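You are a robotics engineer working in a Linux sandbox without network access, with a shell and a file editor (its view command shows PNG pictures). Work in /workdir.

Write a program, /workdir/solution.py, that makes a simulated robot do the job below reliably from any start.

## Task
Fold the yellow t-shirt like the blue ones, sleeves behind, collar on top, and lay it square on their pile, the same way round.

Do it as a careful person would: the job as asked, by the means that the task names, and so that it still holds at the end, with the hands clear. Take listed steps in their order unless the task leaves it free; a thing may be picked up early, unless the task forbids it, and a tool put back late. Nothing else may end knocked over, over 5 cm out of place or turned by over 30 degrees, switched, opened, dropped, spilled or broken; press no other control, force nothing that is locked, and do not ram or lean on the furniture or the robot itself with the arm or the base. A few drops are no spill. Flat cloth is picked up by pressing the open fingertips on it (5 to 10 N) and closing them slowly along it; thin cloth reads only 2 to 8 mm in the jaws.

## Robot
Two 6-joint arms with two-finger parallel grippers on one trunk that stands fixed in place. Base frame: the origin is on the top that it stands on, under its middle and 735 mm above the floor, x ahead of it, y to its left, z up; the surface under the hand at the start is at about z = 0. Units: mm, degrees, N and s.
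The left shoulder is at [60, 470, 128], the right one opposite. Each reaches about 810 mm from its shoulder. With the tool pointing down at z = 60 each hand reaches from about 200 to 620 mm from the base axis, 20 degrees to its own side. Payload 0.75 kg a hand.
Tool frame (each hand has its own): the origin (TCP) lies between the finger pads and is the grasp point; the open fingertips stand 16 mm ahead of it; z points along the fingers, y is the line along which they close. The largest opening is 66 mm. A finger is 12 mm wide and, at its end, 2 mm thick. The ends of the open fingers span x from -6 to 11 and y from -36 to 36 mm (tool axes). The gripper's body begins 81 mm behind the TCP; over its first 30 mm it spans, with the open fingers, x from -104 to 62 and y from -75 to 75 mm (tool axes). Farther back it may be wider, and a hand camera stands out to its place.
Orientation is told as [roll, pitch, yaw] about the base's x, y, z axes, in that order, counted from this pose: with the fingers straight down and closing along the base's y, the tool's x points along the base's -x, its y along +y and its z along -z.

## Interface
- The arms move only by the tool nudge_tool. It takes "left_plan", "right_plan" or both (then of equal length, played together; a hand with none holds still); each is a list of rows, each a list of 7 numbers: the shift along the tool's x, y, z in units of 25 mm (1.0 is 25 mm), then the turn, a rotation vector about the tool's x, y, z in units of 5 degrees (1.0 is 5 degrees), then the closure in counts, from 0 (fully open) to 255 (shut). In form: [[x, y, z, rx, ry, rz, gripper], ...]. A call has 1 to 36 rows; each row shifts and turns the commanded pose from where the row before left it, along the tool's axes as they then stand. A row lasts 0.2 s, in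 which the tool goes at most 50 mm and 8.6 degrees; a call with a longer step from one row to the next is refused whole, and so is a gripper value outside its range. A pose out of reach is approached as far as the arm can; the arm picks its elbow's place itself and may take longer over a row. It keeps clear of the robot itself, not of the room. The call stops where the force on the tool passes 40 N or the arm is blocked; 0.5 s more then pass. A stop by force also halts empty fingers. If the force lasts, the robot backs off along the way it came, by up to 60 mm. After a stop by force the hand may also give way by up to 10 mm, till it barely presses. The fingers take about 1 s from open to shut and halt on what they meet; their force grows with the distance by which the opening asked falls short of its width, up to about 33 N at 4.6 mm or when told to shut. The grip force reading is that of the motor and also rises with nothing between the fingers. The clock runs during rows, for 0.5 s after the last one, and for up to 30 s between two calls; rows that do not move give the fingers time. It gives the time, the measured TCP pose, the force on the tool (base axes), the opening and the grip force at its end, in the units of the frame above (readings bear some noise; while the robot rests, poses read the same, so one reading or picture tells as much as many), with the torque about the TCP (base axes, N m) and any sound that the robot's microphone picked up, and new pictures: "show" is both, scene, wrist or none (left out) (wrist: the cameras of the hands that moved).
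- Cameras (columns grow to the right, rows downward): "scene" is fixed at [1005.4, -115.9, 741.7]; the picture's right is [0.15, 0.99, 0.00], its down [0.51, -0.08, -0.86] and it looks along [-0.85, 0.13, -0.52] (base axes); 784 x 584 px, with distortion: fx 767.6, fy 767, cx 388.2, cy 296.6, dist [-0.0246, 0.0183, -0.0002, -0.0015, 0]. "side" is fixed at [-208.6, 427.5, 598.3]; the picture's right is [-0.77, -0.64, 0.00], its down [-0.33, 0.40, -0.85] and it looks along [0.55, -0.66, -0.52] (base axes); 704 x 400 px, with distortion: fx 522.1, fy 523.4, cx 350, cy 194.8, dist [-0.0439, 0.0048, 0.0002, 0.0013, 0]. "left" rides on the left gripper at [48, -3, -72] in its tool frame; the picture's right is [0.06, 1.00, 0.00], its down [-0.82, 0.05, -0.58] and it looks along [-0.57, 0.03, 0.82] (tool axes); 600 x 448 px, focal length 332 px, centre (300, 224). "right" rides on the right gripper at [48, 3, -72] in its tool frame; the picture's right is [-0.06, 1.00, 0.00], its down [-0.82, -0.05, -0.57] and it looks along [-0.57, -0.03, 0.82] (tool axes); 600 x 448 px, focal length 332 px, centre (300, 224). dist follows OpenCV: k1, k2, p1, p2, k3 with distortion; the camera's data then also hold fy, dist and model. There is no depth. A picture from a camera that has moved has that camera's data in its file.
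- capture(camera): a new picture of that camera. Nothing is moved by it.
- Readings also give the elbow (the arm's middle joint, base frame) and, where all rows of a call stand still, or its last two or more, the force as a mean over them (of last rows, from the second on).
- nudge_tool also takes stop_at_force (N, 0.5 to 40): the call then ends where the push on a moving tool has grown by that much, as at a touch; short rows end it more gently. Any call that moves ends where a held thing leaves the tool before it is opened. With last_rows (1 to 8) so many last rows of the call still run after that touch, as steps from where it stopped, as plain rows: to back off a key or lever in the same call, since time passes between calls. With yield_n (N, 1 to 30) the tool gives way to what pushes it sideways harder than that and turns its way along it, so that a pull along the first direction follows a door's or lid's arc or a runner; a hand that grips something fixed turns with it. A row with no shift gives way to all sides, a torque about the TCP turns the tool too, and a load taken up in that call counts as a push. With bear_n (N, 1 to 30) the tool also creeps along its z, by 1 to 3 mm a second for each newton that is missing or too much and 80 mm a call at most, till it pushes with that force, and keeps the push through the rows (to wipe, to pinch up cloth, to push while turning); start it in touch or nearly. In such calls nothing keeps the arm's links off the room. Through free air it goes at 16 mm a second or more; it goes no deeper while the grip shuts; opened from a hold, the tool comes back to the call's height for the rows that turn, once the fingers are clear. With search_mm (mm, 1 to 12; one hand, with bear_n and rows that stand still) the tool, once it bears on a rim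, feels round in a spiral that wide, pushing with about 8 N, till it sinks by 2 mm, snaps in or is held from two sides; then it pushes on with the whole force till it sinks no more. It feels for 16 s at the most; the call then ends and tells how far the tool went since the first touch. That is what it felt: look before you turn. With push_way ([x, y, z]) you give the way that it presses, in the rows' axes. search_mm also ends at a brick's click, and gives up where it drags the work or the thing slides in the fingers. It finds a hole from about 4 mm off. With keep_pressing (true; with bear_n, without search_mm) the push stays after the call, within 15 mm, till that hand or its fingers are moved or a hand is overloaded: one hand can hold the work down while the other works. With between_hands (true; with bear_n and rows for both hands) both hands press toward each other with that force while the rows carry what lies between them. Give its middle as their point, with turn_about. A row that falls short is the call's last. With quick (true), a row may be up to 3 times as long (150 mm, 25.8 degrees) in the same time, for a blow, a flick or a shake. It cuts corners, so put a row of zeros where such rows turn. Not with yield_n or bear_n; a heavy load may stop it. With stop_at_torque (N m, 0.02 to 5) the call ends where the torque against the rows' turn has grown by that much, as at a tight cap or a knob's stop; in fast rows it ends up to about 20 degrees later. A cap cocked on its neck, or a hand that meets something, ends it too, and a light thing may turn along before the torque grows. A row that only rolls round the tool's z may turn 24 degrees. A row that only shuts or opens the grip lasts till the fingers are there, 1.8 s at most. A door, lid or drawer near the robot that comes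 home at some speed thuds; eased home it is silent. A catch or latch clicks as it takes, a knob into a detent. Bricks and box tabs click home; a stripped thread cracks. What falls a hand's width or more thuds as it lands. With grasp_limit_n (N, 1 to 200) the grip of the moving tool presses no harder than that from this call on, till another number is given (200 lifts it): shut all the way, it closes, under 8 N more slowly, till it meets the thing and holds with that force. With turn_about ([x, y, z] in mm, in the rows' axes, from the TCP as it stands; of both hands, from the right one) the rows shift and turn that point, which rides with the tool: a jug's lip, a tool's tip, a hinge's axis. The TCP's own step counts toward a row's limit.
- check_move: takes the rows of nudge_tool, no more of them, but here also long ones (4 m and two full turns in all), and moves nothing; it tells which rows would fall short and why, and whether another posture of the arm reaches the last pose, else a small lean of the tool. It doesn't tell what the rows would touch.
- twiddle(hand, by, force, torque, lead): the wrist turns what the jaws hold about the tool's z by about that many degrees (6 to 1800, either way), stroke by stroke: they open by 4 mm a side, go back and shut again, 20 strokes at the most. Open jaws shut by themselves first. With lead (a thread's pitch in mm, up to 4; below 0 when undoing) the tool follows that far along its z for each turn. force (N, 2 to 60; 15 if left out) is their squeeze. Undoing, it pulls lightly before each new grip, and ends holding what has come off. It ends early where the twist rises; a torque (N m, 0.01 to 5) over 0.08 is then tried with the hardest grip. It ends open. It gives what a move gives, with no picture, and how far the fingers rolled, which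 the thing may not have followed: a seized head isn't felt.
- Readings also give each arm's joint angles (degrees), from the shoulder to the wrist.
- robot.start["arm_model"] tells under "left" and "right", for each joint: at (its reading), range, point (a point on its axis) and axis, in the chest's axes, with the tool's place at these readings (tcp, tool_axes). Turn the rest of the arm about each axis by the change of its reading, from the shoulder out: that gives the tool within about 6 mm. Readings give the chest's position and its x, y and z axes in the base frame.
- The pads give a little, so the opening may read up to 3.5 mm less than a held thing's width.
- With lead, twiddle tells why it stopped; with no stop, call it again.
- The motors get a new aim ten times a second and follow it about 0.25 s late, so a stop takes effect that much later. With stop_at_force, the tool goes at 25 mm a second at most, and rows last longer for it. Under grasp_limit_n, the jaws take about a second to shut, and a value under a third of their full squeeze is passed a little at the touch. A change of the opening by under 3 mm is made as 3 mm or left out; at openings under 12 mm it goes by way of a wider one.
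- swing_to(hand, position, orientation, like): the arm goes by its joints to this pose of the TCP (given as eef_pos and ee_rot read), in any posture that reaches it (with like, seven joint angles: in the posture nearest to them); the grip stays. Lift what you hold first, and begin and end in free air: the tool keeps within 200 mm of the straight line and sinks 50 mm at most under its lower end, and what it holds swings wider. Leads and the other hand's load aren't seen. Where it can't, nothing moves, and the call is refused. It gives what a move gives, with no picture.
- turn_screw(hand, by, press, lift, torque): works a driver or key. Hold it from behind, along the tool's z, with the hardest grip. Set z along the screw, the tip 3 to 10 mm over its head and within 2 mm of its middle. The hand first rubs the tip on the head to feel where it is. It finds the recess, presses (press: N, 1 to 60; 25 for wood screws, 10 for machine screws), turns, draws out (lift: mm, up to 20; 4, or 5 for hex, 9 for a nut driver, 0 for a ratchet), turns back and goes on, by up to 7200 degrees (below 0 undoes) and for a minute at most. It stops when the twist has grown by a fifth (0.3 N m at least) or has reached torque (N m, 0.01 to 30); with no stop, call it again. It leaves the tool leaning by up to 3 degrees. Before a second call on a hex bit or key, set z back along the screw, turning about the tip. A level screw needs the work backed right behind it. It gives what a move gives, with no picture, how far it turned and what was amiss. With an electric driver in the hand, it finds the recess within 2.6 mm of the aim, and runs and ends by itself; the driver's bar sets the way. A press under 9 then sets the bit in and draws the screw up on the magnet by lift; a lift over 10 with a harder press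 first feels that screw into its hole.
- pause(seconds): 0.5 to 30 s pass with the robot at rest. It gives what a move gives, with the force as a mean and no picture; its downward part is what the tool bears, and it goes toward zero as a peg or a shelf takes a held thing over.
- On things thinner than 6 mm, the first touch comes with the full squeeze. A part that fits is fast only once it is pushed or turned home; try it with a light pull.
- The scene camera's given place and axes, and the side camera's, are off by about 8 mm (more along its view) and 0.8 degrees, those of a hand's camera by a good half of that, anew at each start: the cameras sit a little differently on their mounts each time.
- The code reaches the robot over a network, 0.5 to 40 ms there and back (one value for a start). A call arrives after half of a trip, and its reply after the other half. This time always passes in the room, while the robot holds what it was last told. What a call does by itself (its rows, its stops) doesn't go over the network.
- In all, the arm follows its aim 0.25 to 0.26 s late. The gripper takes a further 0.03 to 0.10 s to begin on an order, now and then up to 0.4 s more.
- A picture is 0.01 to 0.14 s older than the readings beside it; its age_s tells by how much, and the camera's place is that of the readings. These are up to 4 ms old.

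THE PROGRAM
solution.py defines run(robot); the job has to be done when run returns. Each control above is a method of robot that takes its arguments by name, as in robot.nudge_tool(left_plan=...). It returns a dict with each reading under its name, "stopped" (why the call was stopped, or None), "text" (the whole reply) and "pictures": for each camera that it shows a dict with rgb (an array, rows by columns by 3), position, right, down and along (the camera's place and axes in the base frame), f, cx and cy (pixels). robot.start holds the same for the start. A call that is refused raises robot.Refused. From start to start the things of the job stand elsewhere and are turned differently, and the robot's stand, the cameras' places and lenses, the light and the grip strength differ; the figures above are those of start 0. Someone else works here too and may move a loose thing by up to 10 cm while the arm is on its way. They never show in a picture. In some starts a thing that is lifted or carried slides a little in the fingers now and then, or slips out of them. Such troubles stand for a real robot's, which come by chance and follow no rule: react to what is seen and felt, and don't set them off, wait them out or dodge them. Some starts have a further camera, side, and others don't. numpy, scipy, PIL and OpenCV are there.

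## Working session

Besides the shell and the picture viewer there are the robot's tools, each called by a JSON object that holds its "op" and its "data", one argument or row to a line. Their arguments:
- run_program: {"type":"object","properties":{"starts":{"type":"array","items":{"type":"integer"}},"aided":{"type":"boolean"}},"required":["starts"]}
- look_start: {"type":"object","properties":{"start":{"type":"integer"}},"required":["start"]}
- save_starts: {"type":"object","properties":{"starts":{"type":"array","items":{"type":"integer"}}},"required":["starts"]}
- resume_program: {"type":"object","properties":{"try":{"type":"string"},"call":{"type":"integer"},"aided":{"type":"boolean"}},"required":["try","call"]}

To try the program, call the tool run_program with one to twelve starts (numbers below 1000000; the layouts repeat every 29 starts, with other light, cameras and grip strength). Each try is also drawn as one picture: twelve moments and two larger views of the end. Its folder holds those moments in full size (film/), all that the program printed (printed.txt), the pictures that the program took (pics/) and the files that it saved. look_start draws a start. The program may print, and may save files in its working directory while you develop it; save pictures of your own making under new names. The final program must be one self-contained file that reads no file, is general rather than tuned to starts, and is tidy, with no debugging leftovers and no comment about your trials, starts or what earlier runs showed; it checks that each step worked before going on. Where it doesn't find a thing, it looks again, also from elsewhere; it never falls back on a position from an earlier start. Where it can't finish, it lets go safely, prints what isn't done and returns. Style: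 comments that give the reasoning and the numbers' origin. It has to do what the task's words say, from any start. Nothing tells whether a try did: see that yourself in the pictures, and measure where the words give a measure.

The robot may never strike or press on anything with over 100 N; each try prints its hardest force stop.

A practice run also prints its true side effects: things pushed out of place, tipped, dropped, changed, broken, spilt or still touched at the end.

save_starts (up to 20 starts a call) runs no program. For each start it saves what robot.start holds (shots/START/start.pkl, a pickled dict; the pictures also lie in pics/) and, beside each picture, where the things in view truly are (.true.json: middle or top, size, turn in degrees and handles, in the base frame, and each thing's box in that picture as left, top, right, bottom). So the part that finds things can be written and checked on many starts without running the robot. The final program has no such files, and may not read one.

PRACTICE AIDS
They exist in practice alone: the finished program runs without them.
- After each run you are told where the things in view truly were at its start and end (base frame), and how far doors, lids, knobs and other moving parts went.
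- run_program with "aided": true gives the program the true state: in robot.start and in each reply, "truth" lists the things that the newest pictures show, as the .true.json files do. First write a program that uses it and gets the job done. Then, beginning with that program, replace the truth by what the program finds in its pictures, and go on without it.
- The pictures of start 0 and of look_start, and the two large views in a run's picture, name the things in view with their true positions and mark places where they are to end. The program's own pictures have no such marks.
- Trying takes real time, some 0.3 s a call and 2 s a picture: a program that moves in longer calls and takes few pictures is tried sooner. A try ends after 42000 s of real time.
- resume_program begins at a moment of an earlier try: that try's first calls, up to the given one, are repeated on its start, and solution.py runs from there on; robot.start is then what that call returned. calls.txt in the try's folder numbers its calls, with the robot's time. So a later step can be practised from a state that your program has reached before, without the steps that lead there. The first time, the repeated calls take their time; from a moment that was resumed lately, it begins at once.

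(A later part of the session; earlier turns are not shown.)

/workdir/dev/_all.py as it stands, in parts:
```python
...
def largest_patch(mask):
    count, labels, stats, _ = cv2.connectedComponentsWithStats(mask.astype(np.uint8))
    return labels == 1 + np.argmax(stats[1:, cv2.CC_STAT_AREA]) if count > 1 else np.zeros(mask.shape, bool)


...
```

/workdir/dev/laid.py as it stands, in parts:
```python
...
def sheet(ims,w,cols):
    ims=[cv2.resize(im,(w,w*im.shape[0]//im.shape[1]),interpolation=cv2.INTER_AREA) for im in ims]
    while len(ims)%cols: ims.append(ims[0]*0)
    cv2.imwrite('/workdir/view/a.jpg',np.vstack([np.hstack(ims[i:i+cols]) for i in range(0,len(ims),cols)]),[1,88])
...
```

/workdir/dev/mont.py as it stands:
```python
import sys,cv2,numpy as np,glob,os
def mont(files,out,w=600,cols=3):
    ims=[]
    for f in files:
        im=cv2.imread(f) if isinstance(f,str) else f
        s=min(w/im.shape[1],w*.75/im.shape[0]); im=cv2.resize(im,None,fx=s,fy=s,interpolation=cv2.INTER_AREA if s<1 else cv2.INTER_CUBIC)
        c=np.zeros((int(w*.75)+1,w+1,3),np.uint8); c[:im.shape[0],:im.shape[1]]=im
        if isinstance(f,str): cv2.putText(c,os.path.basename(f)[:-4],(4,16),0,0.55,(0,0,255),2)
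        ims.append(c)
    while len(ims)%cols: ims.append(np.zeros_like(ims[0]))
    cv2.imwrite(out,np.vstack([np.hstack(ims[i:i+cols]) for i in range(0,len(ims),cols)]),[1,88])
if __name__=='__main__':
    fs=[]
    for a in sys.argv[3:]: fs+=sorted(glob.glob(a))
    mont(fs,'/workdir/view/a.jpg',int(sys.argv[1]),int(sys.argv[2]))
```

```bash
cd /workdir && cat dev/harness.py dev/e15.py dev/two.py dev/mk.sh dev/b.py dev/laid.py dev/ed.py; tail -30 log.txt
```

```text
# ---- development harness
import os, pickle, time, re, sys
T0=time.time()
START=int(re.search(r'start(\d+)',os.getcwd()).group(1)) if re.search(r'start(\d+)',os.getcwd()) else -1
def log(*a):
    with open('log.txt','a') as f: print(*a,file=f)
np.set_printoptions(precision=1,suppress=True,linewidth=200)
class Spy:
    def __init__(s,robot): s.r=robot; s.start=robot.start; s.Refused=robot.Refused; s.n=0; s.truth=robot.start.get('truth'); s.t=0
    def __getattr__(s,name):
        def f(**kw):
            t=time.time(); r=getattr(s.r,name)(**kw); s.n+=1
            if r.get('truth'): s.truth=r['truth']
            if name!='capture':
                hs=[h for h in HANDS if h+'_plan' in kw]
                odd=[x[:150] for x in r['text'].split('\n') if not re.match(r'(stops so far|t:|left_|right_|chest|(left|right) joints allow)',x)]
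                log(f"  c{s.n} t={r['t']} (+{r['t']-s.t:.1f} sim, {time.time()-t:.0f} real)",len(kw.get(hs[0]+'_plan')) if hs else name,{k:v for k,v in kw.items() if 'plan' not in k} or '',*[f"{h[0]}:{np.round(r[h+'_eef_pos']).astype(int).tolist()} F{np.round(r[h+'_ft_force']).astype(int).tolist()} w{r[h+'_width']}" for h in hs],odd or '')
                s.t=r['t']
            return r
        return f
def shirt_truth(robot):
    return ([t for t in robot.truth or [] if 'yellow' in t['name']] or [None])[0]
def save_top(name,colour):
    cv2.imwrite(name+'.jpg',np.clip(colour[::-1,::-1,::-1]*215,0,255).astype(np.uint8))
def snap(robot,tag,cams=('scene','side')):
    for c in cams:
        r=robot.capture(camera=c); cv2.imwrite(f's{robot.n:03d}_{tag}_{c}.jpg',np.asarray(r['pictures'][c]['rgb'])[...,::-1])
    t=shirt_truth(robot)
    log(tag,'call',robot.n,{k:t[k] for k in ('own_corners','neck','lies_open','top_z')} if t else '')
def dump(name,obj):
    pickle.dump(obj,open(name+'.pkl','wb'))
def vdump(name,views): dump(name,[{k:x for k,x in v.__dict__.items() if k not in('colour','printed','shirt','blue','cloth')} for v in views])
def vload(name):
    out=[]
    for d in pickle.load(open(name,'rb')):
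        v=View.__new__(View); v.__dict__.update(d); mark_colours(v); out.append(v)
    return out
def setup(robot,fresh=False):
    robot=Spy(robot); arms=Arms(robot); eyes=Eyes(arms); f=f'/workdir/cal/{START}.pkl'
    if os.path.exists(f) and not fresh:
        arms.zero_error,arms.mount_error,eyes.fingers=pickle.load(open(f,'rb'))
        arms.closure={h:0 if arms.width(h)>20 else 255 for h in HANDS}
    else:
        t=time.process_time(); views=eyes.calibrate(); log('calib',len(views),time.process_time()-t,arms.zero_error,arms.mount_error)
        os.makedirs('/workdir/cal',exist_ok=True); pickle.dump((arms.zero_error,arms.mount_error,eyes.fingers),open(f,'wb')); vdump('calviews',views)
    return robot,arms,eyes
import traceback
def instrument(robot):
    look,plan,unlike,pinch,let_go=Bench.look,Bench.plan,Bench.unlike,Bench.pinch,Bench.let_go; n=[0]; G=globals()
    def look2(s,height=4.0,views=None):
        views=views or s.eyes.survey(); n[0]+=1; stage=sys._getframe(1).f_code.co_name
        if stage=='until_done': stage=sys._getframe(2).f_code.co_name
        vdump(f'v_{n[0]:02d}_{stage}',views); look(s,height,views); b=Block(s.mask); t=shirt_truth(robot)
        log('LOOK',n[0],stage,'call',robot.n,'area',round(area(s.mask)/100),'print',round(area(s.printed)/100),'block',round(b.width),round(b.length),b.reach.round(),round(b.fill,2),t and [np.int32(t['corners']).tolist(),np.int32(t['neck']).tolist(),t['top_z']])
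    def pinch2(s,p,*a,**k):
        log('PLAN',round(p.cost),{h:w[0,:2].round() for h,w in p.stops.items()})
        try: pinch(s,p,*a,**k)
        finally: log('PINCH',*[f"{h[0]} w{s.arms.width(h)} tip{tips(s.arms)[h].round()} tilt{np.degrees(np.arcsin(s.arms.pose(h)[1][2,:2])).round()} el{s.arms.joints(h)[2]:.0f}" for h in p.paths])
    def unlike2(s,h,xy): r=unlike(s,h,xy); log('UNLIKE',round(r,2)); return r
    def let_go2(s): log('TROUBLE',repr(sys.exc_info()[1]),[f.name for f in traceback.extract_tb(sys.exc_info()[2])]); let_go(s)
    Bench.look,Bench.unlike,Bench.pinch,Bench.let_go=look2,unlike2,pinch2,let_go2
    def wrap(name,show):
        f=G[name]
        def g(*a,**k): t=time.process_time(); r=f(*a,**k); log(name.upper(),show(r),f'({time.process_time()-t:.1f}s)'); return r
        G[name]=g
    fr=lambda f:f'{f.origin.round()} {bearing(f.v):.0f}'
    wrap('fit_flat',lambda r:f'{fr(r[0])} {r[1]:.1f}'); wrap('pull_taut',round); wrap('hang_and_lay',lambda r:fr(r[0])); wrap('fetch',str); wrap('loose_ends',lambda r:np.round(r).tolist())
    wrap('pushing_plan',lambda r:f'{list(r[0].paths)} cost {r[0].cost:.0f} to {fr(r[1])}'); wrap('turning_plan',lambda r:round(r.cost))
    fp=Bench.find_pile
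    def fp2(s,views,*a):
        fp(s,views,*a)
        if len(views)==3: log('FOUND',fr(s.table.pile.frame),'TRUE',blue(robot))
    Bench.find_pile=fp2
def cached_bench(robot):
    robot,arms,eyes=setup(robot); instrument(robot); b=Bench(robot); b.arms,b.eyes=arms,eyes
    views=eyes.survey(); close=eyes.inspect(Pile(views).frame.origin); vdump('v_pile',close); b.table=Table(table_limits(views),Pile(close)); p=b.table.pile
    log('PILE',p.frame.origin.round(),round(bearing(p.frame.v)),p.width,p.length,p.height,b.table.limits.tolist()); return robot,b
def blue(robot):
    return [(np.int32(t['centre']).tolist(),round(near_bearing(t['yaw']+90,0))) for t in robot.truth or [] if 'blue' in t['name']]
def true_result(robot):
    t=shirt_truth(robot); b=[x for x in robot.truth or [] if 'blue' in x['name']]
    if not t or not b: return
    b=max(b,key=lambda x:x['centre'][2]); F=Frame(b['centre'][:2],heading(b['yaw']+90))
    log('TRUTH in pile frame',{k:np.int32(np.c_[F.local(np.reshape(t[k],(-1,3))[:,:2]),np.reshape(t[k],(-1,3))[:,2]]).tolist() for k in('corners','own_corners','neck','centre') if k in t},{k:t[k] for k in t if k in('size','top_z','lies_open','yaw')})
real_run=run
def run(robot):
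    robot=Spy(robot); instrument(robot); G=globals(); n=[0]
    ready,ex,hp,lop=Bench.get_ready,examine,hanging_plan,Arms.still
    def ready2(b):
        ready(b); p=b.table.pile; log('PILE',p.frame.origin.round(),round(bearing(p.frame.v)),p.width,p.length,p.height,b.table.limits.tolist()); log('TRUE',blue(robot))
        os.makedirs('/workdir/cal',exist_ok=True); pickle.dump((b.arms.zero_error,b.arms.mount_error,b.eyes.fingers),open(f'/workdir/cal/{START}.pkl','wb'))
    def ex2(b,views):
        n[0]+=1; vdump(f'v_laid{n[0]}',views); dump(f'pile{n[0]}',{**b.table.pile.__dict__,'frame':(b.table.pile.frame.origin,b.table.pile.frame.v)}); log(f'MEASURE laid{n[0]} call',robot.n,sys._getframe(1).f_code.co_name)
        r=ex(b,views); log('FAULTS',round(r[0].width),round(r[0].length),' '.join(f"{k}{v:.2f}" for k,v in zip('col pile size edge out sq smooth'.split(),(r[1]|r[2]).values()))); true_result(robot); return r
    def hp2(b,grips,laying,ordered):
        r=hp(b,grips,laying,ordered); log('HOLD',('side' if isinstance(laying,SidewaysLaying) else 'hem' if laying.by_hem else 'tips'),r and round(r.cost)); return r
    def still2(s,*a,**k):
        r=lop(s,*a,**k)
        if SNAP and sys._getframe(1).f_code.co_name=='lay_on_pile': snap(robot,'hang',('scene',))
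        return r
    Bench.get_ready=ready2; G['examine']=ex2; G['hanging_plan']=hp2; Arms.still=still2
    try: real_run(robot)
    except Exception: log(traceback.format_exc()); raise
    log('END call',robot.n,'min',round((time.time()-T0)/60),blue(robot))
SNAP=True
ALLOWANCES=(0.85,1.0)
#!/bin/bash
cd /workdir; cat src/[a-y]_*.py dev/harness.py "$@" > solution.py; python3 -m py_compile solution.py && date
import sys,re
# b.py RUN starts... : one short token per event
run=sys.argv[1]
for s in sys.argv[2:]:
    out=[]
    for l in open(f'/workdir/runs/{run}_start{s}/log.txt'):
        w=l.split()
        if not w: continue
        k=w[0]
        if k=='LOOK': st=w[2]; out.append(f"| {w[1]}{ {'open_out':'o','fold_side':'S','fold_in_half':'H','stack':'P','bring_back':'B'}.get(st,st)}"+('^' if int(w[8])>12 else '')+(f' {w[10]}x{w[11]}' if st in('fold_in_half','fold_side') else ''))
        elif k=='FIT_FLAT' and st=='open_out': out.append('m%.0f'%float(w[-2]))
        elif k=='HOLD' and w[2]!='None': out.append(w[1]+(w[2] if int(w[2])>200 else ''))
        elif k=='PULL_TAUT': out.append('w'+w[1])
        elif k=='FETCH': out.append('FETCH')
        elif k=='TROUBLE': out.append('!'+re.sub(r"(the shirt|the|is|was|a) ","",re.search(r'''\(['"](.*)['"]\)''',l)[1])[:22].replace('pinch came up ',''))
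        elif k=='PUSHING_PLAN': out.append('push')
        elif k=='FAULTS': out.append(f'[{w[1]}x{w[2]} '+' '.join(x for x in w[3:] if float(re.sub('[a-z]','',x))>.8)+']')
        elif k=='END': out.append('min'+w[4])
        elif 'passed its limit' in l: out.append('STOP')
        elif 'left the tool' in l: out.append('slip')
        elif k=='Traceback': out.append('CRASH')
    print(f'== {s}',' '.join(out))
import sys; sys.path.insert(0,'/workdir/dev')
from load import *
# laid.py TILE COLS dirs... : laid packets in the pile's frame as the program found it
def cases(dirs):
    for d in [d for a in dirs for d in sorted(glob.glob(a),key=lambda d:(d.split('_start')[0],int(d.split('_start')[1])))]:
        fr=tp=None
        for l in open(d+'/log.txt'):
            m=re.match(r'(?:FOUND|PILE) \[\s*(-?[\d.]+)\s+(-?[\d.]+)\] (-?\d+)',l)
            if m: fr=Frame((float(m[1]),float(m[2])),heading(float(m[3])))
            if l.startswith('PILE'): h=float(l.split('[[')[0].split()[-1])
            if l.startswith('TURNING_PLAN'): tp=l.split()[1]
            m=re.match(r'MEASURE (laid\d*)',l)
            if m: yield d,m[1],fr,h,tp
def render(vs,fr,height,size=300):
    P=fr.grid(size,size,1.0)[::-1][:size,:size]; col=np.zeros(P.shape[:2]+(3,),np.float32); best=np.zeros(P.shape[:2])
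    for k,v in enumerate(vs):
        laid,q=project(v,v.colour,height,P); q=q*(3 if k==1 else 1); col[q>best]=laid[q>best]; best=np.maximum(best,q)
    return np.ascontiguousarray(np.clip(col[...,::-1]*215,0,255).astype(np.uint8))
def sheet(ims,w,cols):
    ims=[cv2.resize(im,(w,w*im.shape[0]//im.shape[1]),interpolation=cv2.INTER_AREA) for im in ims]
    while len(ims)%cols: ims.append(ims[0]*0)
    cv2.imwrite('/workdir/view/a.jpg',np.vstack([np.hstack(ims[i:i+cols]) for i in range(0,len(ims),cols)]),[1,88])
if __name__=='__main__':
    ims=[]
    for d,tag,fr,h,tp in cases(sys.argv[3:]):
        im=render(vload(f'{d}/v_{tag}.pkl'),fr,62.); cv2.rectangle(im,(56,36),(244,264),(255,0,0),1)
        cv2.putText(im,f"{d[-11:].split('/')[-1].replace('_start','/')} {tag[4:]} {fr.origin.astype(int)} {bearing(fr.v):.0f} c{tp}",(2,14),0,.45,(0,0,255),1); ims.append(im)
    sheet(ims,int(sys.argv[1]),int(sys.argv[2]))
A,B,C,D,E,F,G,H=('/workdir/src/'+n+'.py' for n in('a_arm','b_see','c_move','d_grip','e_spread','f_fold','g_pile','h_run'))
def sub(f,a,b,n=1):
    s=open(f).read(); assert s.count(a)==n,(f,a,s.count(a)); open(f,'w').write(s.replace(a,b))
def between(f,a,b,new):
    s=open(f).read(); i=s.index(a); j=s.index(b,i) if b else len(s); open(f,'w').write(s[:i]+new+s[j:])tail: cannot open 'log.txt' for reading: No such file or directory
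```

```bash
cd /workdir && ls runs | awk -F_ '{print $1}' | uniq -c | tail -12; python3 dev/laid.py 250 6 'runs/022_*' && cp view/a.jpg view/b.jpg; python3 dev/laid.py 200 8 'runs/024_*'; diff src_v4/f_fold.py src/f_fold.py
```

```text
      1 013
      1 014
      1 015
      1 016
      1 017
      1 018
     12 019
      8 020
      2 021
     12 022
     12 023
     12 024
5,7c5,7
< def folding_stops(start, end, closing, z_end):
<     """Stops that pinch cloth at start and turn it over to end, along a low arch that keeps it
<     just slack. Toward the end the fingers point back at the fold, so that the flap lies flat."""
---
> def arch(start, end, closing, z_end):
>     """Stops that turn pinched cloth over from start to end, along a low arch that keeps it just
>     slack. Toward the end the fingers point back at the fold, so that the flap lies flat."""
10,12c10,12
<     arch = [stop(start + way * reach * along, z_end + 0.8 * reach * up, closing, back * share, EASY)
<             for along, up, share in ((0.45, 0.65, 0), (1.0, 1.0, 0.2), (1.55, 0.65, 0.8))]
<     return approach(start, closing) + arch + withdrawal(end, z_end, closing, back, 12 * way)
---
>     stops = [stop(start + way * reach * along, z_end + 0.8 * reach * up, closing, back * share, EASY)
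>              for along, up, share in ((0.45, 0.65, 0), (1.0, 1.0, 0.2), (1.55, 0.65, 0.8))]
>     return stops + withdrawal(end, z_end, closing, back, 12 * way)
17,18c17,18
<     hem it is 12 mm less: a narrower flap would spring open, and this half has to stay hidden."""
<     return pile.width / 2 + np.interp(v, [0, SHOULDERS], [-14, -5])
---
>     hem it is a little less: a narrower flap would spring open, and this half has to stay hidden."""
>     return pile.width / 2 + np.interp(v, [0, SHOULDERS], [-9, -5])
22,23c22,24
<     """Where to pinch the sleeve and the hem's corner of one side, as far as they lie beyond the crease."""
<     outline = frame.local(bench.outline)
---
>     """Where to pinch the sleeve and the hem's corner of one side, as far as they lie beyond the
>     crease, and where each of these points would lie if the shirt were quite flat."""
>     outline, inward = frame.local(bench.outline), np.array([side * (bite - 10) / 2, 0])
27c28,31
<         ends.append(sleeve_end(outline, side))
---
>         # While the shirt hangs by its hem, the shoulders roll under and draw the sleeves in.
>         end, seen = sleeve_end(outline, side), sleeve_end(frame.local(rim(bench.mask)), side)
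>         rolled_under = short_of(side * seen[0], CUFF[0] - 4) * (side * seen[0] > BODY_WIDTH / 2 - 10)
>         ends.append((end, end + [side * rolled_under, (CUFF[1] - seen[1]) / 2]))
30,31c34,35
<         ends.append(np.array([side * np.max(side * outline[np.abs(outline[:, 1] - v) < 6, 0]), v]))
<     return [end - [side * (bite - 10) / 2, 0] for end in ends]
---
>         ends.append([(side * np.max(side * outline[np.abs(outline[:, 1] - v) < 6, 0]), v)] * 2)
>     return [np.array(pair) - inward for pair in ends]
38c42
<     unmoved = np.array([point for point in frame.local(bench.outline[::4]) if side * point[0] < 40])
---
>     unmoved = np.array([point for point in frame.local(rim(bench.mask, 12.0)) if side * point[0] < 40])
44,45c48,52
<         ways = [folding_stops(frame.place((u, v)), frame.place((2 * side * crease(pile, v) - u, v)), bearing(frame.u), 14)
<                 for u, v in ends]
---
>         ways, closing = [], bearing(frame.u)
>         for end, (u, v) in ends:
>             # What is rolled under is first drawn out, or it would stay as a pleat on the chest.
>             start, out, goal = frame.place([end, 0.25 * end + 0.75 * np.array([u, v]), (2 * side * crease(pile, v) - u, v)])
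>             ways.append(approach(start, closing) + [stop(out, 16, closing, 0, FIRM)] + arch(out, goal, closing, 14))
47c54
<         if plan.cost > 300 and len(ways) > 1:
---
>         if plan.cost > AWKWARD and len(ways) > 1:
82c89
<         grips, opening = edge_grips(frame.place(corners), bench.outline, bite)
---
>         grips, opening = edge_grips(frame.place(corners), frame.origin, bite)
84,86c91,94
<         # The fold comes midway between the hem's two places, and that is to be a pile's length from the top.
<         end = 2 * (strip.reach[3] - bench.table.pile.length) + strip.reach[1]
<         ways = [folding_stops(xy, frame.place((side * half, min(end, strip.reach[3] - 22))), bearing(frame.v), 22)
---
>         # The fold comes midway between the hem's two places, and that is to be a pile's length
>         # from the top, plus the 10 mm that its rounding takes.
>         end = min(2 * (strip.reach[3] - bench.table.pile.length - 10) + strip.reach[1], strip.reach[3] - 22)
>         ways = [approach(xy, bearing(frame.v)) + arch(xy, frame.place((side * half, end)), bearing(frame.v), 22)
107,108c115,117
< def turning_plan(bench, packet, bite):
<     """Lifts the packet by the corners of its fold and lays it face up on the pile. Returns the plan and the opening."""
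---
> def turning_plan(bench, packet, bite, floor=0.0):
>     """A plan that lifts the packet, which lies at this height, by the corners of its fold and lays it
>     face up on the pile."""
110,111c119,121
<     grips, opening = edge_grips(frame.place([packet.corner(side, -1) for side in (-1, 1)]), bench.outline, bite + 4)
<     half, closing = np.linalg.norm(grips[0][0] - grips[1][0]) / 2 + 2, bearing(frame.v)
---
>     grips, _ = edge_grips(frame.place([packet.corner(side, -1) for side in (-1, 1)]), frame.origin, bite)
>     # The hands part by 12 mm, since a slack fold sags and draws its corners in.
>     half, closing = np.linalg.norm(grips[0][0] - grips[1][0]) / 2 + 6, bearing(frame.v)
113,118c123,139
<     spot, top = Frame(pile.frame.place((0, 28 - pile.length / 2)), pile.frame.v), pile.height + 10
<     ways = [approach(xy, closing, 2) + [stop(xy + 45 * frame.v, 100, closing, 0, EASY),
<                                         stop(xy + 0.7 * depth * frame.v, top + depth + 15, closing)]
<             + laying_stops(spot, -side * half, depth, 10, closing, top, 20)
<             for side, (xy, _) in zip((-1, 1), grips)]
<     return bench.plan(ways, 30.0), opening + 6
---
>     spot, top = Frame(pile.frame.place((0, 28 - (pile.length + depth) / 4)), pile.frame.v), pile.height + 10
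>     # The sleeves may slip out below. If they brushed the pile on the way, the two halves would splay.
>     high, ways = top + depth + 65, []
>     for side, (xy, _) in zip((-1, 1), grips):
>         lay = laying_stops(spot, side * np.sign(frame.v @ spot.v) * half, depth, 10, closing, top, 20)
>         ways.append(approach(xy, closing, floor + 2) + [stop(xy + 45 * frame.v, floor + 100, closing, 0, EASY),
>                                                         stop(xy + 0.7 * depth * frame.v, high, closing),
>                                                         stop(lay[0], high, lay[0][3])] + lay)
>     return bench.plan(ways, 30.0)
> 
> 
> def lay_on_pile(bench, packet, bite, floor=0.0):
>     plan = turning_plan(bench, packet, bite, floor)
>     bench.pinch(plan, bite + 16, look=not floor)
>     plan.follow(bench.arms, PINCHED + 3)
>     bench.arms.still({hand: SHUT for hand in HANDS}, 4)       # till it has stopped swinging
>     bench.lay_down(plan)
```

View /workdir/view/b.jpg

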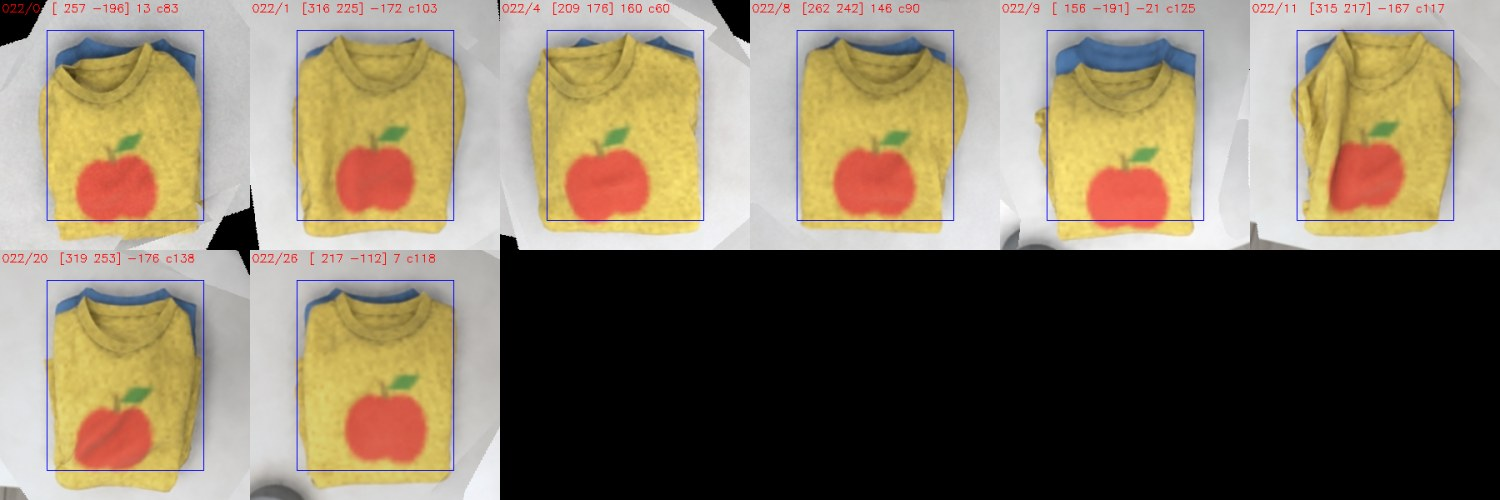

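View /workdir/view/a.jpg

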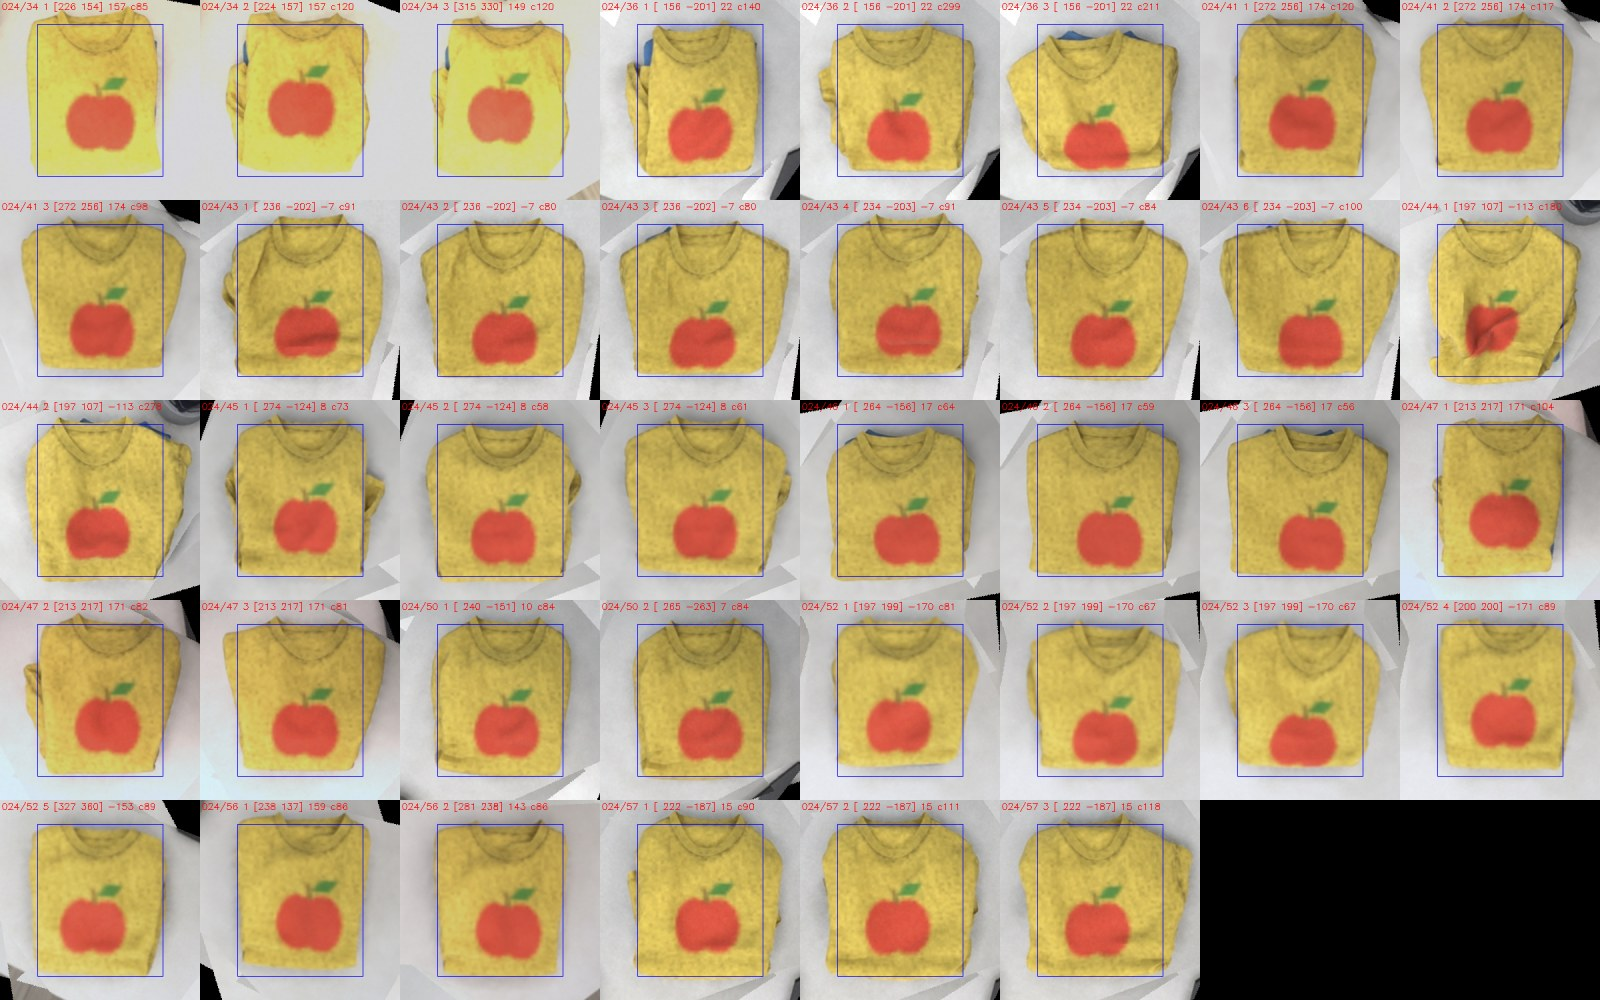

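```bash
cd /workdir && for v in 1 2 3; do echo "== v$v"; grep -h -A2 '^def ' src_v$v/f_*.py src_v$v/g_*.py 2>/dev/null | grep -E 'def |"""' | cut -c1-170; done; ls -la notes* 2>/dev/null; grep -l -i "shoulder" dev/e*.py
```

```text
== v1
def densely(corners, spacing=15.0):
    """Points along a chain of straight lines."""
def both_sides(points):
def signed_distance(mask):
    """Distance to a patch's edge, below zero inside it."""
def fit_flat(mask, near=None, outline=FLAT_OUTLINE):
    """The frame in which the flat shirt's outline fits the patch best, and each point's miss."""
def folding_stops(start, end, closing, z_end, rise=0.8, pitch=35.0):
    """Stops that pinch cloth at start and turn it over to end, along a low arch that keeps it
    just slack. Toward the end the fingers point back at the fold, so that the flap lies flat."""
def trail(packet, grip, paths):
    """The bearings of a packet's v while it is dragged along paths by the point grip (in its own
    frame). Friction acts as if at a radius of 78 mm, the mean for a rectangle of the pile's size."""
def drag_path(table, packet, grip, goal):
    """The best curve along which to drag the packet so that it arrives in the frame goal."""
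def run_up_spot(table, forward, grips):
    """Where to lay the packet (v within 40 degrees of forward) so that both hands reach its fold edge
    and the drag to the pile can run nearly straight."""
== v2
def folding_stops(start, end, closing, z_end):
    """Stops that pinch cloth at start and turn it over to end, along a low arch that keeps it
    just slack. Toward the end the fingers point back at the fold, so that the flap lies flat."""
def crease(pile, v):
    """How far from the middle a side is folded. At the shoulders that gives the pile's width. At the
    hem it is 12 mm less: a narrower flap would spring open, and this half has to stay hidden."""
def loose_ends(bench, frame, side, bite):
    """Where to pinch the sleeve and the hem's corner of one side, as far as they lie beyond the crease."""
def fold_side(bench, frame, side):
    """Folds one side with its sleeve onto the back: with both hands at once where they
    reach, else the sleeve first. Returns the shirt's frame after that."""
def until_done(bench, act, done, failure, height):
    """Acts and looks until the step is seen to be done. After a trouble the next pinch takes more cloth."""
def fold_in_half(bench, forward):
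    """Carries the hem up to the collar. The front of the chest stays on the table and so stays smooth."""
    def act(bite):
def check_size(bench, forward, length, failure):
    """Gives up on a fold that later steps cannot make neat any more."""
def turn_over(bench, forward):
    """Lifts the packet by the corners of its fold and lays it down face up, where the drag to the
    pile can start. Returns the direction of its collar."""
def turn_rate(grip):
    """Degrees that the packet turns for each mm that this point of it is drawn sideways."""
def drag_costs(table, packet, grip, paths):
    """Follows the packet along paths of its point grip. Returns its bearings on the way, the
    places of PACKET_POINTS, and a cost for slanting pulls, for obstacles and for length."""
def drag_path(table, packet, grip, goal):
    """The best curve along which to drag the packet into the frame goal: its cost, places and bearings."""
def run_up_cost(table, centres, direction):
    """A quick guess at how awkward the drag to the pile is for packets at these places."""
def run_up_spot(table, forward):
    """Where to lay the packet, with its collar within 40 degrees of forward, so that both
    hands reach its fold and the drag to the pile is easy."""
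def turning_path(table, packet, grip):
    """An arc on the open table that leaves the packet better placed for the drag to the pile."""
def drag(bench, packet, path, turned, bite):
    """Pinches the packet's corner at the path's start and draws it along, 30 mm above the pile."""
def fold_corners(packet):
    """The two points by which a packet can be dragged: 12 mm inside the corners of its fold."""
def stack(bench, forward):
    """Drags the packet onto the pile."""
== v3
def folding_stops(start, end, closing, z_end):
    """Stops that pinch cloth at start and turn it over to end, along a low arch that keeps it
    just slack. Toward the end the fingers point back at the fold, so that the flap lies flat."""
def crease(pile, v):
    """How far from the middle a side is folded. At the shoulders that gives the pile's width. At the
    hem it is 12 mm less: a narrower flap would spring open, and this half has to stay hidden."""
def loose_ends(bench, frame, side, bite):
    """Where to pinch the sleeve and the hem's corner of one side, as far as they lie beyond the crease."""
def fold_side(bench, frame, side):
    """Folds one side with its sleeve onto the back: with both hands at once where they
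    reach, else the sleeve first. Returns the shirt's frame after that."""
def until_done(bench, act, done, failure, height):
    """Acts and looks until the step is seen to be done. After a trouble the next pinch takes more cloth."""
def fold_in_half(bench, forward):
    """Carries the hem up to the collar. The front of the chest stays on the table and so stays smooth."""
    def act(bite):
def check_size(bench, forward, length, failure):
    """Gives up on a fold that later steps cannot make neat any more."""
def turning_plan(bench, packet, bite):
    """Lifts the packet by the corners of its fold and lays it face up on the pile. Returns the plan and the opening."""
def placed(centres, directions, points):
    """Where points (u, v) lie on the table for many frames at once."""
def pushes(table, frame, room, judge):
    """Pushes that take the pile from this frame to a better one, best first. Each is given as
def pushing_stops(fingers, ways):
    """The open fingers lean so that only their tips touch, 10 mm up: they push the lowest shirt,
    and the others ride on it. A fingertip's side lies 7 mm from its middle."""
def push(bench, frame, room, judge):
    """Pushes the pile once. Returns the frame that it should then lie in."""
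def laying_cost(centres, directions):
    """How awkward it is for the two hands to lay the packet on a pile in these frames."""
def distance_from(home):
    """The judge of pushes that are to bring the pile back."""
dev/e13.py
```

```bash
cd /workdir && for d in runs/023_* runs/024_*; do echo -n "$d "; grep -m1 -A0 'FAULTS' $d/log.txt | tr '\n' ' '; grep -m1 'TRUTH in' $d/log.txt | cut -c20-330; echo; done | grep -v '^$' | sed 's/own_corners.*neck/neck/' | cut -c1-300; ls runs/024_start50/*.jpg
```

```text
runs/023_start0  {'corners': [[-85, 79, 50], [-101, -125, 49], [76, -107, 58], [111, 63, 49]], 'neck': [[-1, 80, 43]], 'centre': [[-3, -28, 54]]} {'top_z': 78.0, 'lies_open': 0.3}
runs/023_start10 
runs/023_start11  {'corners': [[-76, -110, 65], [73, -102, 70], [89, 106, 51], [-79, 98, 48]], 'neck': [[-9, 104, 43]], 'centre': [[2, -13, 59]]} {'top_z': 84.0, 'lies_open': 0.26}
runs/023_start13  {'corners': [[-124, 49, 11], [-85, -104, 50], [90, -99, 48], [104, 90, 42]], 'neck': [[8, 105, 43]], 'centre': [[4, -15, 56]]} {'top_z': 86.0, 'lies_open': 0.3}
runs/023_start15 
runs/023_start19  {'corners': [[-74, -101, 64], [78, -104, 70], [105, 76, 41], [-60, 101, 49]], 'neck': [[14, 96, 43]], 'centre': [[6, -20, 60]]} {'top_z': 85.0, 'lies_open': 0.26}
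runs/023_start2  {'corners': [[-86, -113, 66], [101, -103, 65], [118, 81, 52], [-115, 57, 47]], 'neck': [[13, 98, 43]], 'centre': [[8, -13, 56]]} {'top_z': 79.0, 'lies_open': 0.31}
runs/023_start20 
runs/023_start22 
runs/023_start3  {'corners': [[-74, 95, 58], [-68, -112, 55], [82, -107, 71], [94, 92, 46]], 'neck': [[23, 98, 43]], 'centre': [[6, -17, 58]]} {'top_z': 82.0, 'lies_open': 0.26}
runs/023_start4 
runs/023_start6  {'corners': [[-97, 82, 39], [-75, -105, 71], [55, -112, 60], [98, 86, 56]], 'neck': [[-2, 106, 43]], 'centre': [[-3, -15, 58]]} {'top_z': 96.0, 'lies_open': 0.28}
runs/024_start34 FAULTS 187 233 col0.41 pile0.00 size0.72 edge0.86 out0.33 sq0.19 smooth0.23  {'corners': [[-94, -113, 62], [85, -102, 76], [67, 118, 52], [-106, 106, 47]], 'neck': [[-11, 124, 38]], 'centre': [[-10, -13, 58]]} {'top_z': 80.0, 'lies_open': 0.32}
runs/024_start36 FAULTS 177 207 col0.18 pile0.00 size0.71 edge0.40 out0.53 sq0.45 smooth1.06  {'corners': [[-123, 53, 12], [-82, -110, 61], [76, -102, 64], [73, 102, 47]], 'neck': [[-14, 101, 43]], 'centre': [[-5, -16, 56]]} {'top_z': 83.0, 'lies_open': 0.29}
runs/024_start41 FAULTS 187 221 col0.50 pile0.00 size0.85 edge0.75 out0.87 sq0.57 smooth0.39  {'corners': [[-89, -103, 67], [81, -115, 60], [98, 101, 38], [-76, 115, 39]], 'neck': [[3, 124, 31]], 'centre': [[3, -9, 55]]} {'top_z': 81.0, 'lies_open': 0.32}
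runs/024_start43 FAULTS 208 216 col0.23 pile0.00 size1.87 edge1.15 out0.88 sq0.73 smooth1.04  {'corners': [[-88, -109, 69], [89, -104, 66], [117, 93, 24], [-97, 78, 45]], 'neck': [[13, 120, 42]], 'centre': [[10, -14, 50]]} {'top_z': 81.0, 'lies_open': 0.35}
runs/024_start44 FAULTS 202 229 col1.00 pile0.00 size1.34 edge0.91 out0.57 sq0.84 smooth0.90  {'corners': [[-72, 123, 40], [-114, -118, 48], [66, -113, 49], [111, 73, 44]], 'neck': [[-17, 114, 44]], 'centre': [[-17, -25, 51]]} {'top_z': 86.0, 'lies_open': 0.35}
runs/024_start45 FAULTS 193 219 col0.56 pile0.00 size1.32 edge0.84 out1.11 sq0.61 smooth1.17  {'corners': [[-93, 98, 51], [-95, -97, 64], [96, -106, 57], [89, 106, 43]], 'neck': [[10, 118, 40]], 'centre': [[2, -12, 52]]} {'top_z': 81.0, 'lies_open': 0.35}
runs/024_start46 FAULTS 203 205 col0.19 pile0.00 size1.34 edge0.72 out0.82 sq0.24 smooth0.37  {'corners': [[-103, 71, 42], [-94, -116, 59], [97, -101, 58], [90, 89, 55]], 'neck': [[-8, 94, 43]], 'centre': [[0, -21, 56]]} {'top_z': 78.0, 'lies_open': 0.31}
runs/024_start47 FAULTS 172 218 col0.23 pile0.00 size0.60 edge0.18 out0.86 sq0.69 smooth0.36  {'corners': [[-81, -114, 63], [72, -107, 66], [91, 106, 42], [-83, 103, 53]], 'neck': [[3, 117, 41]], 'centre': [[-1, -11, 58]]} {'top_z': 84.0, 'lies_open': 0.29}
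runs/024_start50 FAULTS 188 219 col0.32 pile0.00 size0.63 edge0.38 out0.54 sq0.27 smooth0.62  {'corners': [[-84, 94, 55], [-92, -102, 70], [79, -111, 70], [97, 100, 41]], 'neck': [[8, 118, 43]], 'centre': [[0, -14, 56]]} {'top_z': 83.0, 'lies_open': 0.32}
runs/024_start52 FAULTS 197 205 col0.61 pile0.00 size1.22 edge0.98 out1.05 sq0.41 smooth0.81  {'corners': [[-87, 105, 46], [-92, -96, 56], [89, -92, 55], [107, 90, 46]], 'neck': [[2, 115, 44]], 'centre': [[3, -4, 57]]} {'top_z': 83.0, 'lies_open': 0.31}
runs/024_start56 FAULTS 185 218 col0.73 pile0.00 size0.46 edge0.48 out0.48 sq0.18 smooth0.55  {'corners': [[-84, -98, 63], [81, -102, 64], [101, 108, 44], [-98, 106, 48]], 'neck': [[12, 122, 36]], 'centre': [[0, -2, 57]]} {'top_z': 80.0, 'lies_open': 0.3}
runs/024_start57 FAULTS 206 225 col0.14 pile0.00 size1.40 edge1.00 out0.79 sq0.49 smooth0.50  {'corners': [[-84, 106, 46], [-86, -107, 43], [99, -115, 57], [110, 92, 26]], 'neck': [[9, 126, 30]], 'centre': [[11, -13, 51]]} {'top_z': 79.0, 'lies_open': 0.36}
runs/024_start50/s211_hang_scene.jpg
```

```bash
cd /workdir && cat dev/show.py dev/load.py; cat > /tmp/h.py <<'E'
import sys; sys.path.insert(0,'/workdir/dev')
from laid import *
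ims=[]
for d in sorted(glob.glob(f'/workdir/runs/{sys.argv[1]}_*')):
    f=sorted(glob.glob(d+'/s*_hang_scene.jpg'))
    if not f: continue
    im=cv2.imread(f[0]); b,g,r=np.moveaxis(im.astype(float),-1,0); m=largest_patch((r>0.9*g)&(b<0.6*r)&(g>1.4*b)&(g>0.75*r)); y,x=np.nonzero(m); cx,cy=int(x.mean()),int(y.mean())
    im=cv2.copyMakeBorder(im,200,200,200,200,0)[cy+200-190:cy+200+190,cx+200-190:cx+200+190].copy(); cv2.putText(im,d[-7:],(2,20),0,.7,(0,0,255),2); ims.append(im)
sheet(ims,270,6)
E
python3 /tmp/h.py 024; cp view/a.jpg view/b.jpg; python3 dev/show.py 260 6 $(for d in runs/024_*; do echo $(ls $d/v_*_fold_in_half.pkl | head -1):340:15; done)
```

```text
import sys; sys.path.insert(0,'/workdir/dev')
from zoom import *
# show.py W COLS files... ; file[:size[:height]] for pkl, or jpg
w,cols=int(sys.argv[1]),int(sys.argv[2]); ims=[]
for a in sys.argv[3:]:
    a,*o=a.split(':')
    for f in sorted(glob.glob(a)) or [None]:
        if f is None: im=np.zeros((w,w,3),np.uint8)
        elif f.endswith('pkl'):
            try: im=zoom(f,int(o[0]) if o else 400,float(o[1]) if len(o)>1 else 5)
            except Exception as e: print(f,e); im=np.zeros((w,w,3),np.uint8)
        else:
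            im=cv2.imread(f); h0,w0=im.shape[:2]; im=im[:,(w0-h0)//2:(w0+h0)//2].copy() if not o else im[int(o[1]):int(o[1])+int(o[2]),int(o[0]):int(o[0])+int(o[2])].copy()
            im=cv2.resize(im,(w,w)); cv2.putText(im,f.split('_start')[1][:-4],(4,14),0,.5,(0,0,255),2)
        ims.append(cv2.resize(im,(w,w),interpolation=cv2.INTER_AREA if w<im.shape[0] else cv2.INTER_CUBIC))
while len(ims)%cols: ims.append(ims[0]*0)
cv2.imwrite('/workdir/view/a.jpg',np.vstack([np.hstack(ims[i:i+cols]) for i in range(0,len(ims),cols)]),[1,88])
import glob,os,sys
_src=''.join(open(f).read() for f in sorted(glob.glob('/workdir/src/[a-y]_*.py')))+open('/workdir/dev/harness.py').read()
open('/workdir/dev/_all.py','w').write(_src)
sys.path.insert(0,'/workdir/dev')
from _all import *
from mont import mont
def log(*a): print(*a)
import _all; _all.log=log

import json
def start_truth(s):
    out={}
    for f in sorted(glob.glob(f'/workdir/shots/{s%29}/pics/*.true.json')):
        for t in json.load(open(f))['things']:
            if 'yellow' in t['name']: out['shirt']=t
            elif 'blue' in t['name'] and t['centre'][2]>25: out['pile']=t
    return out
```

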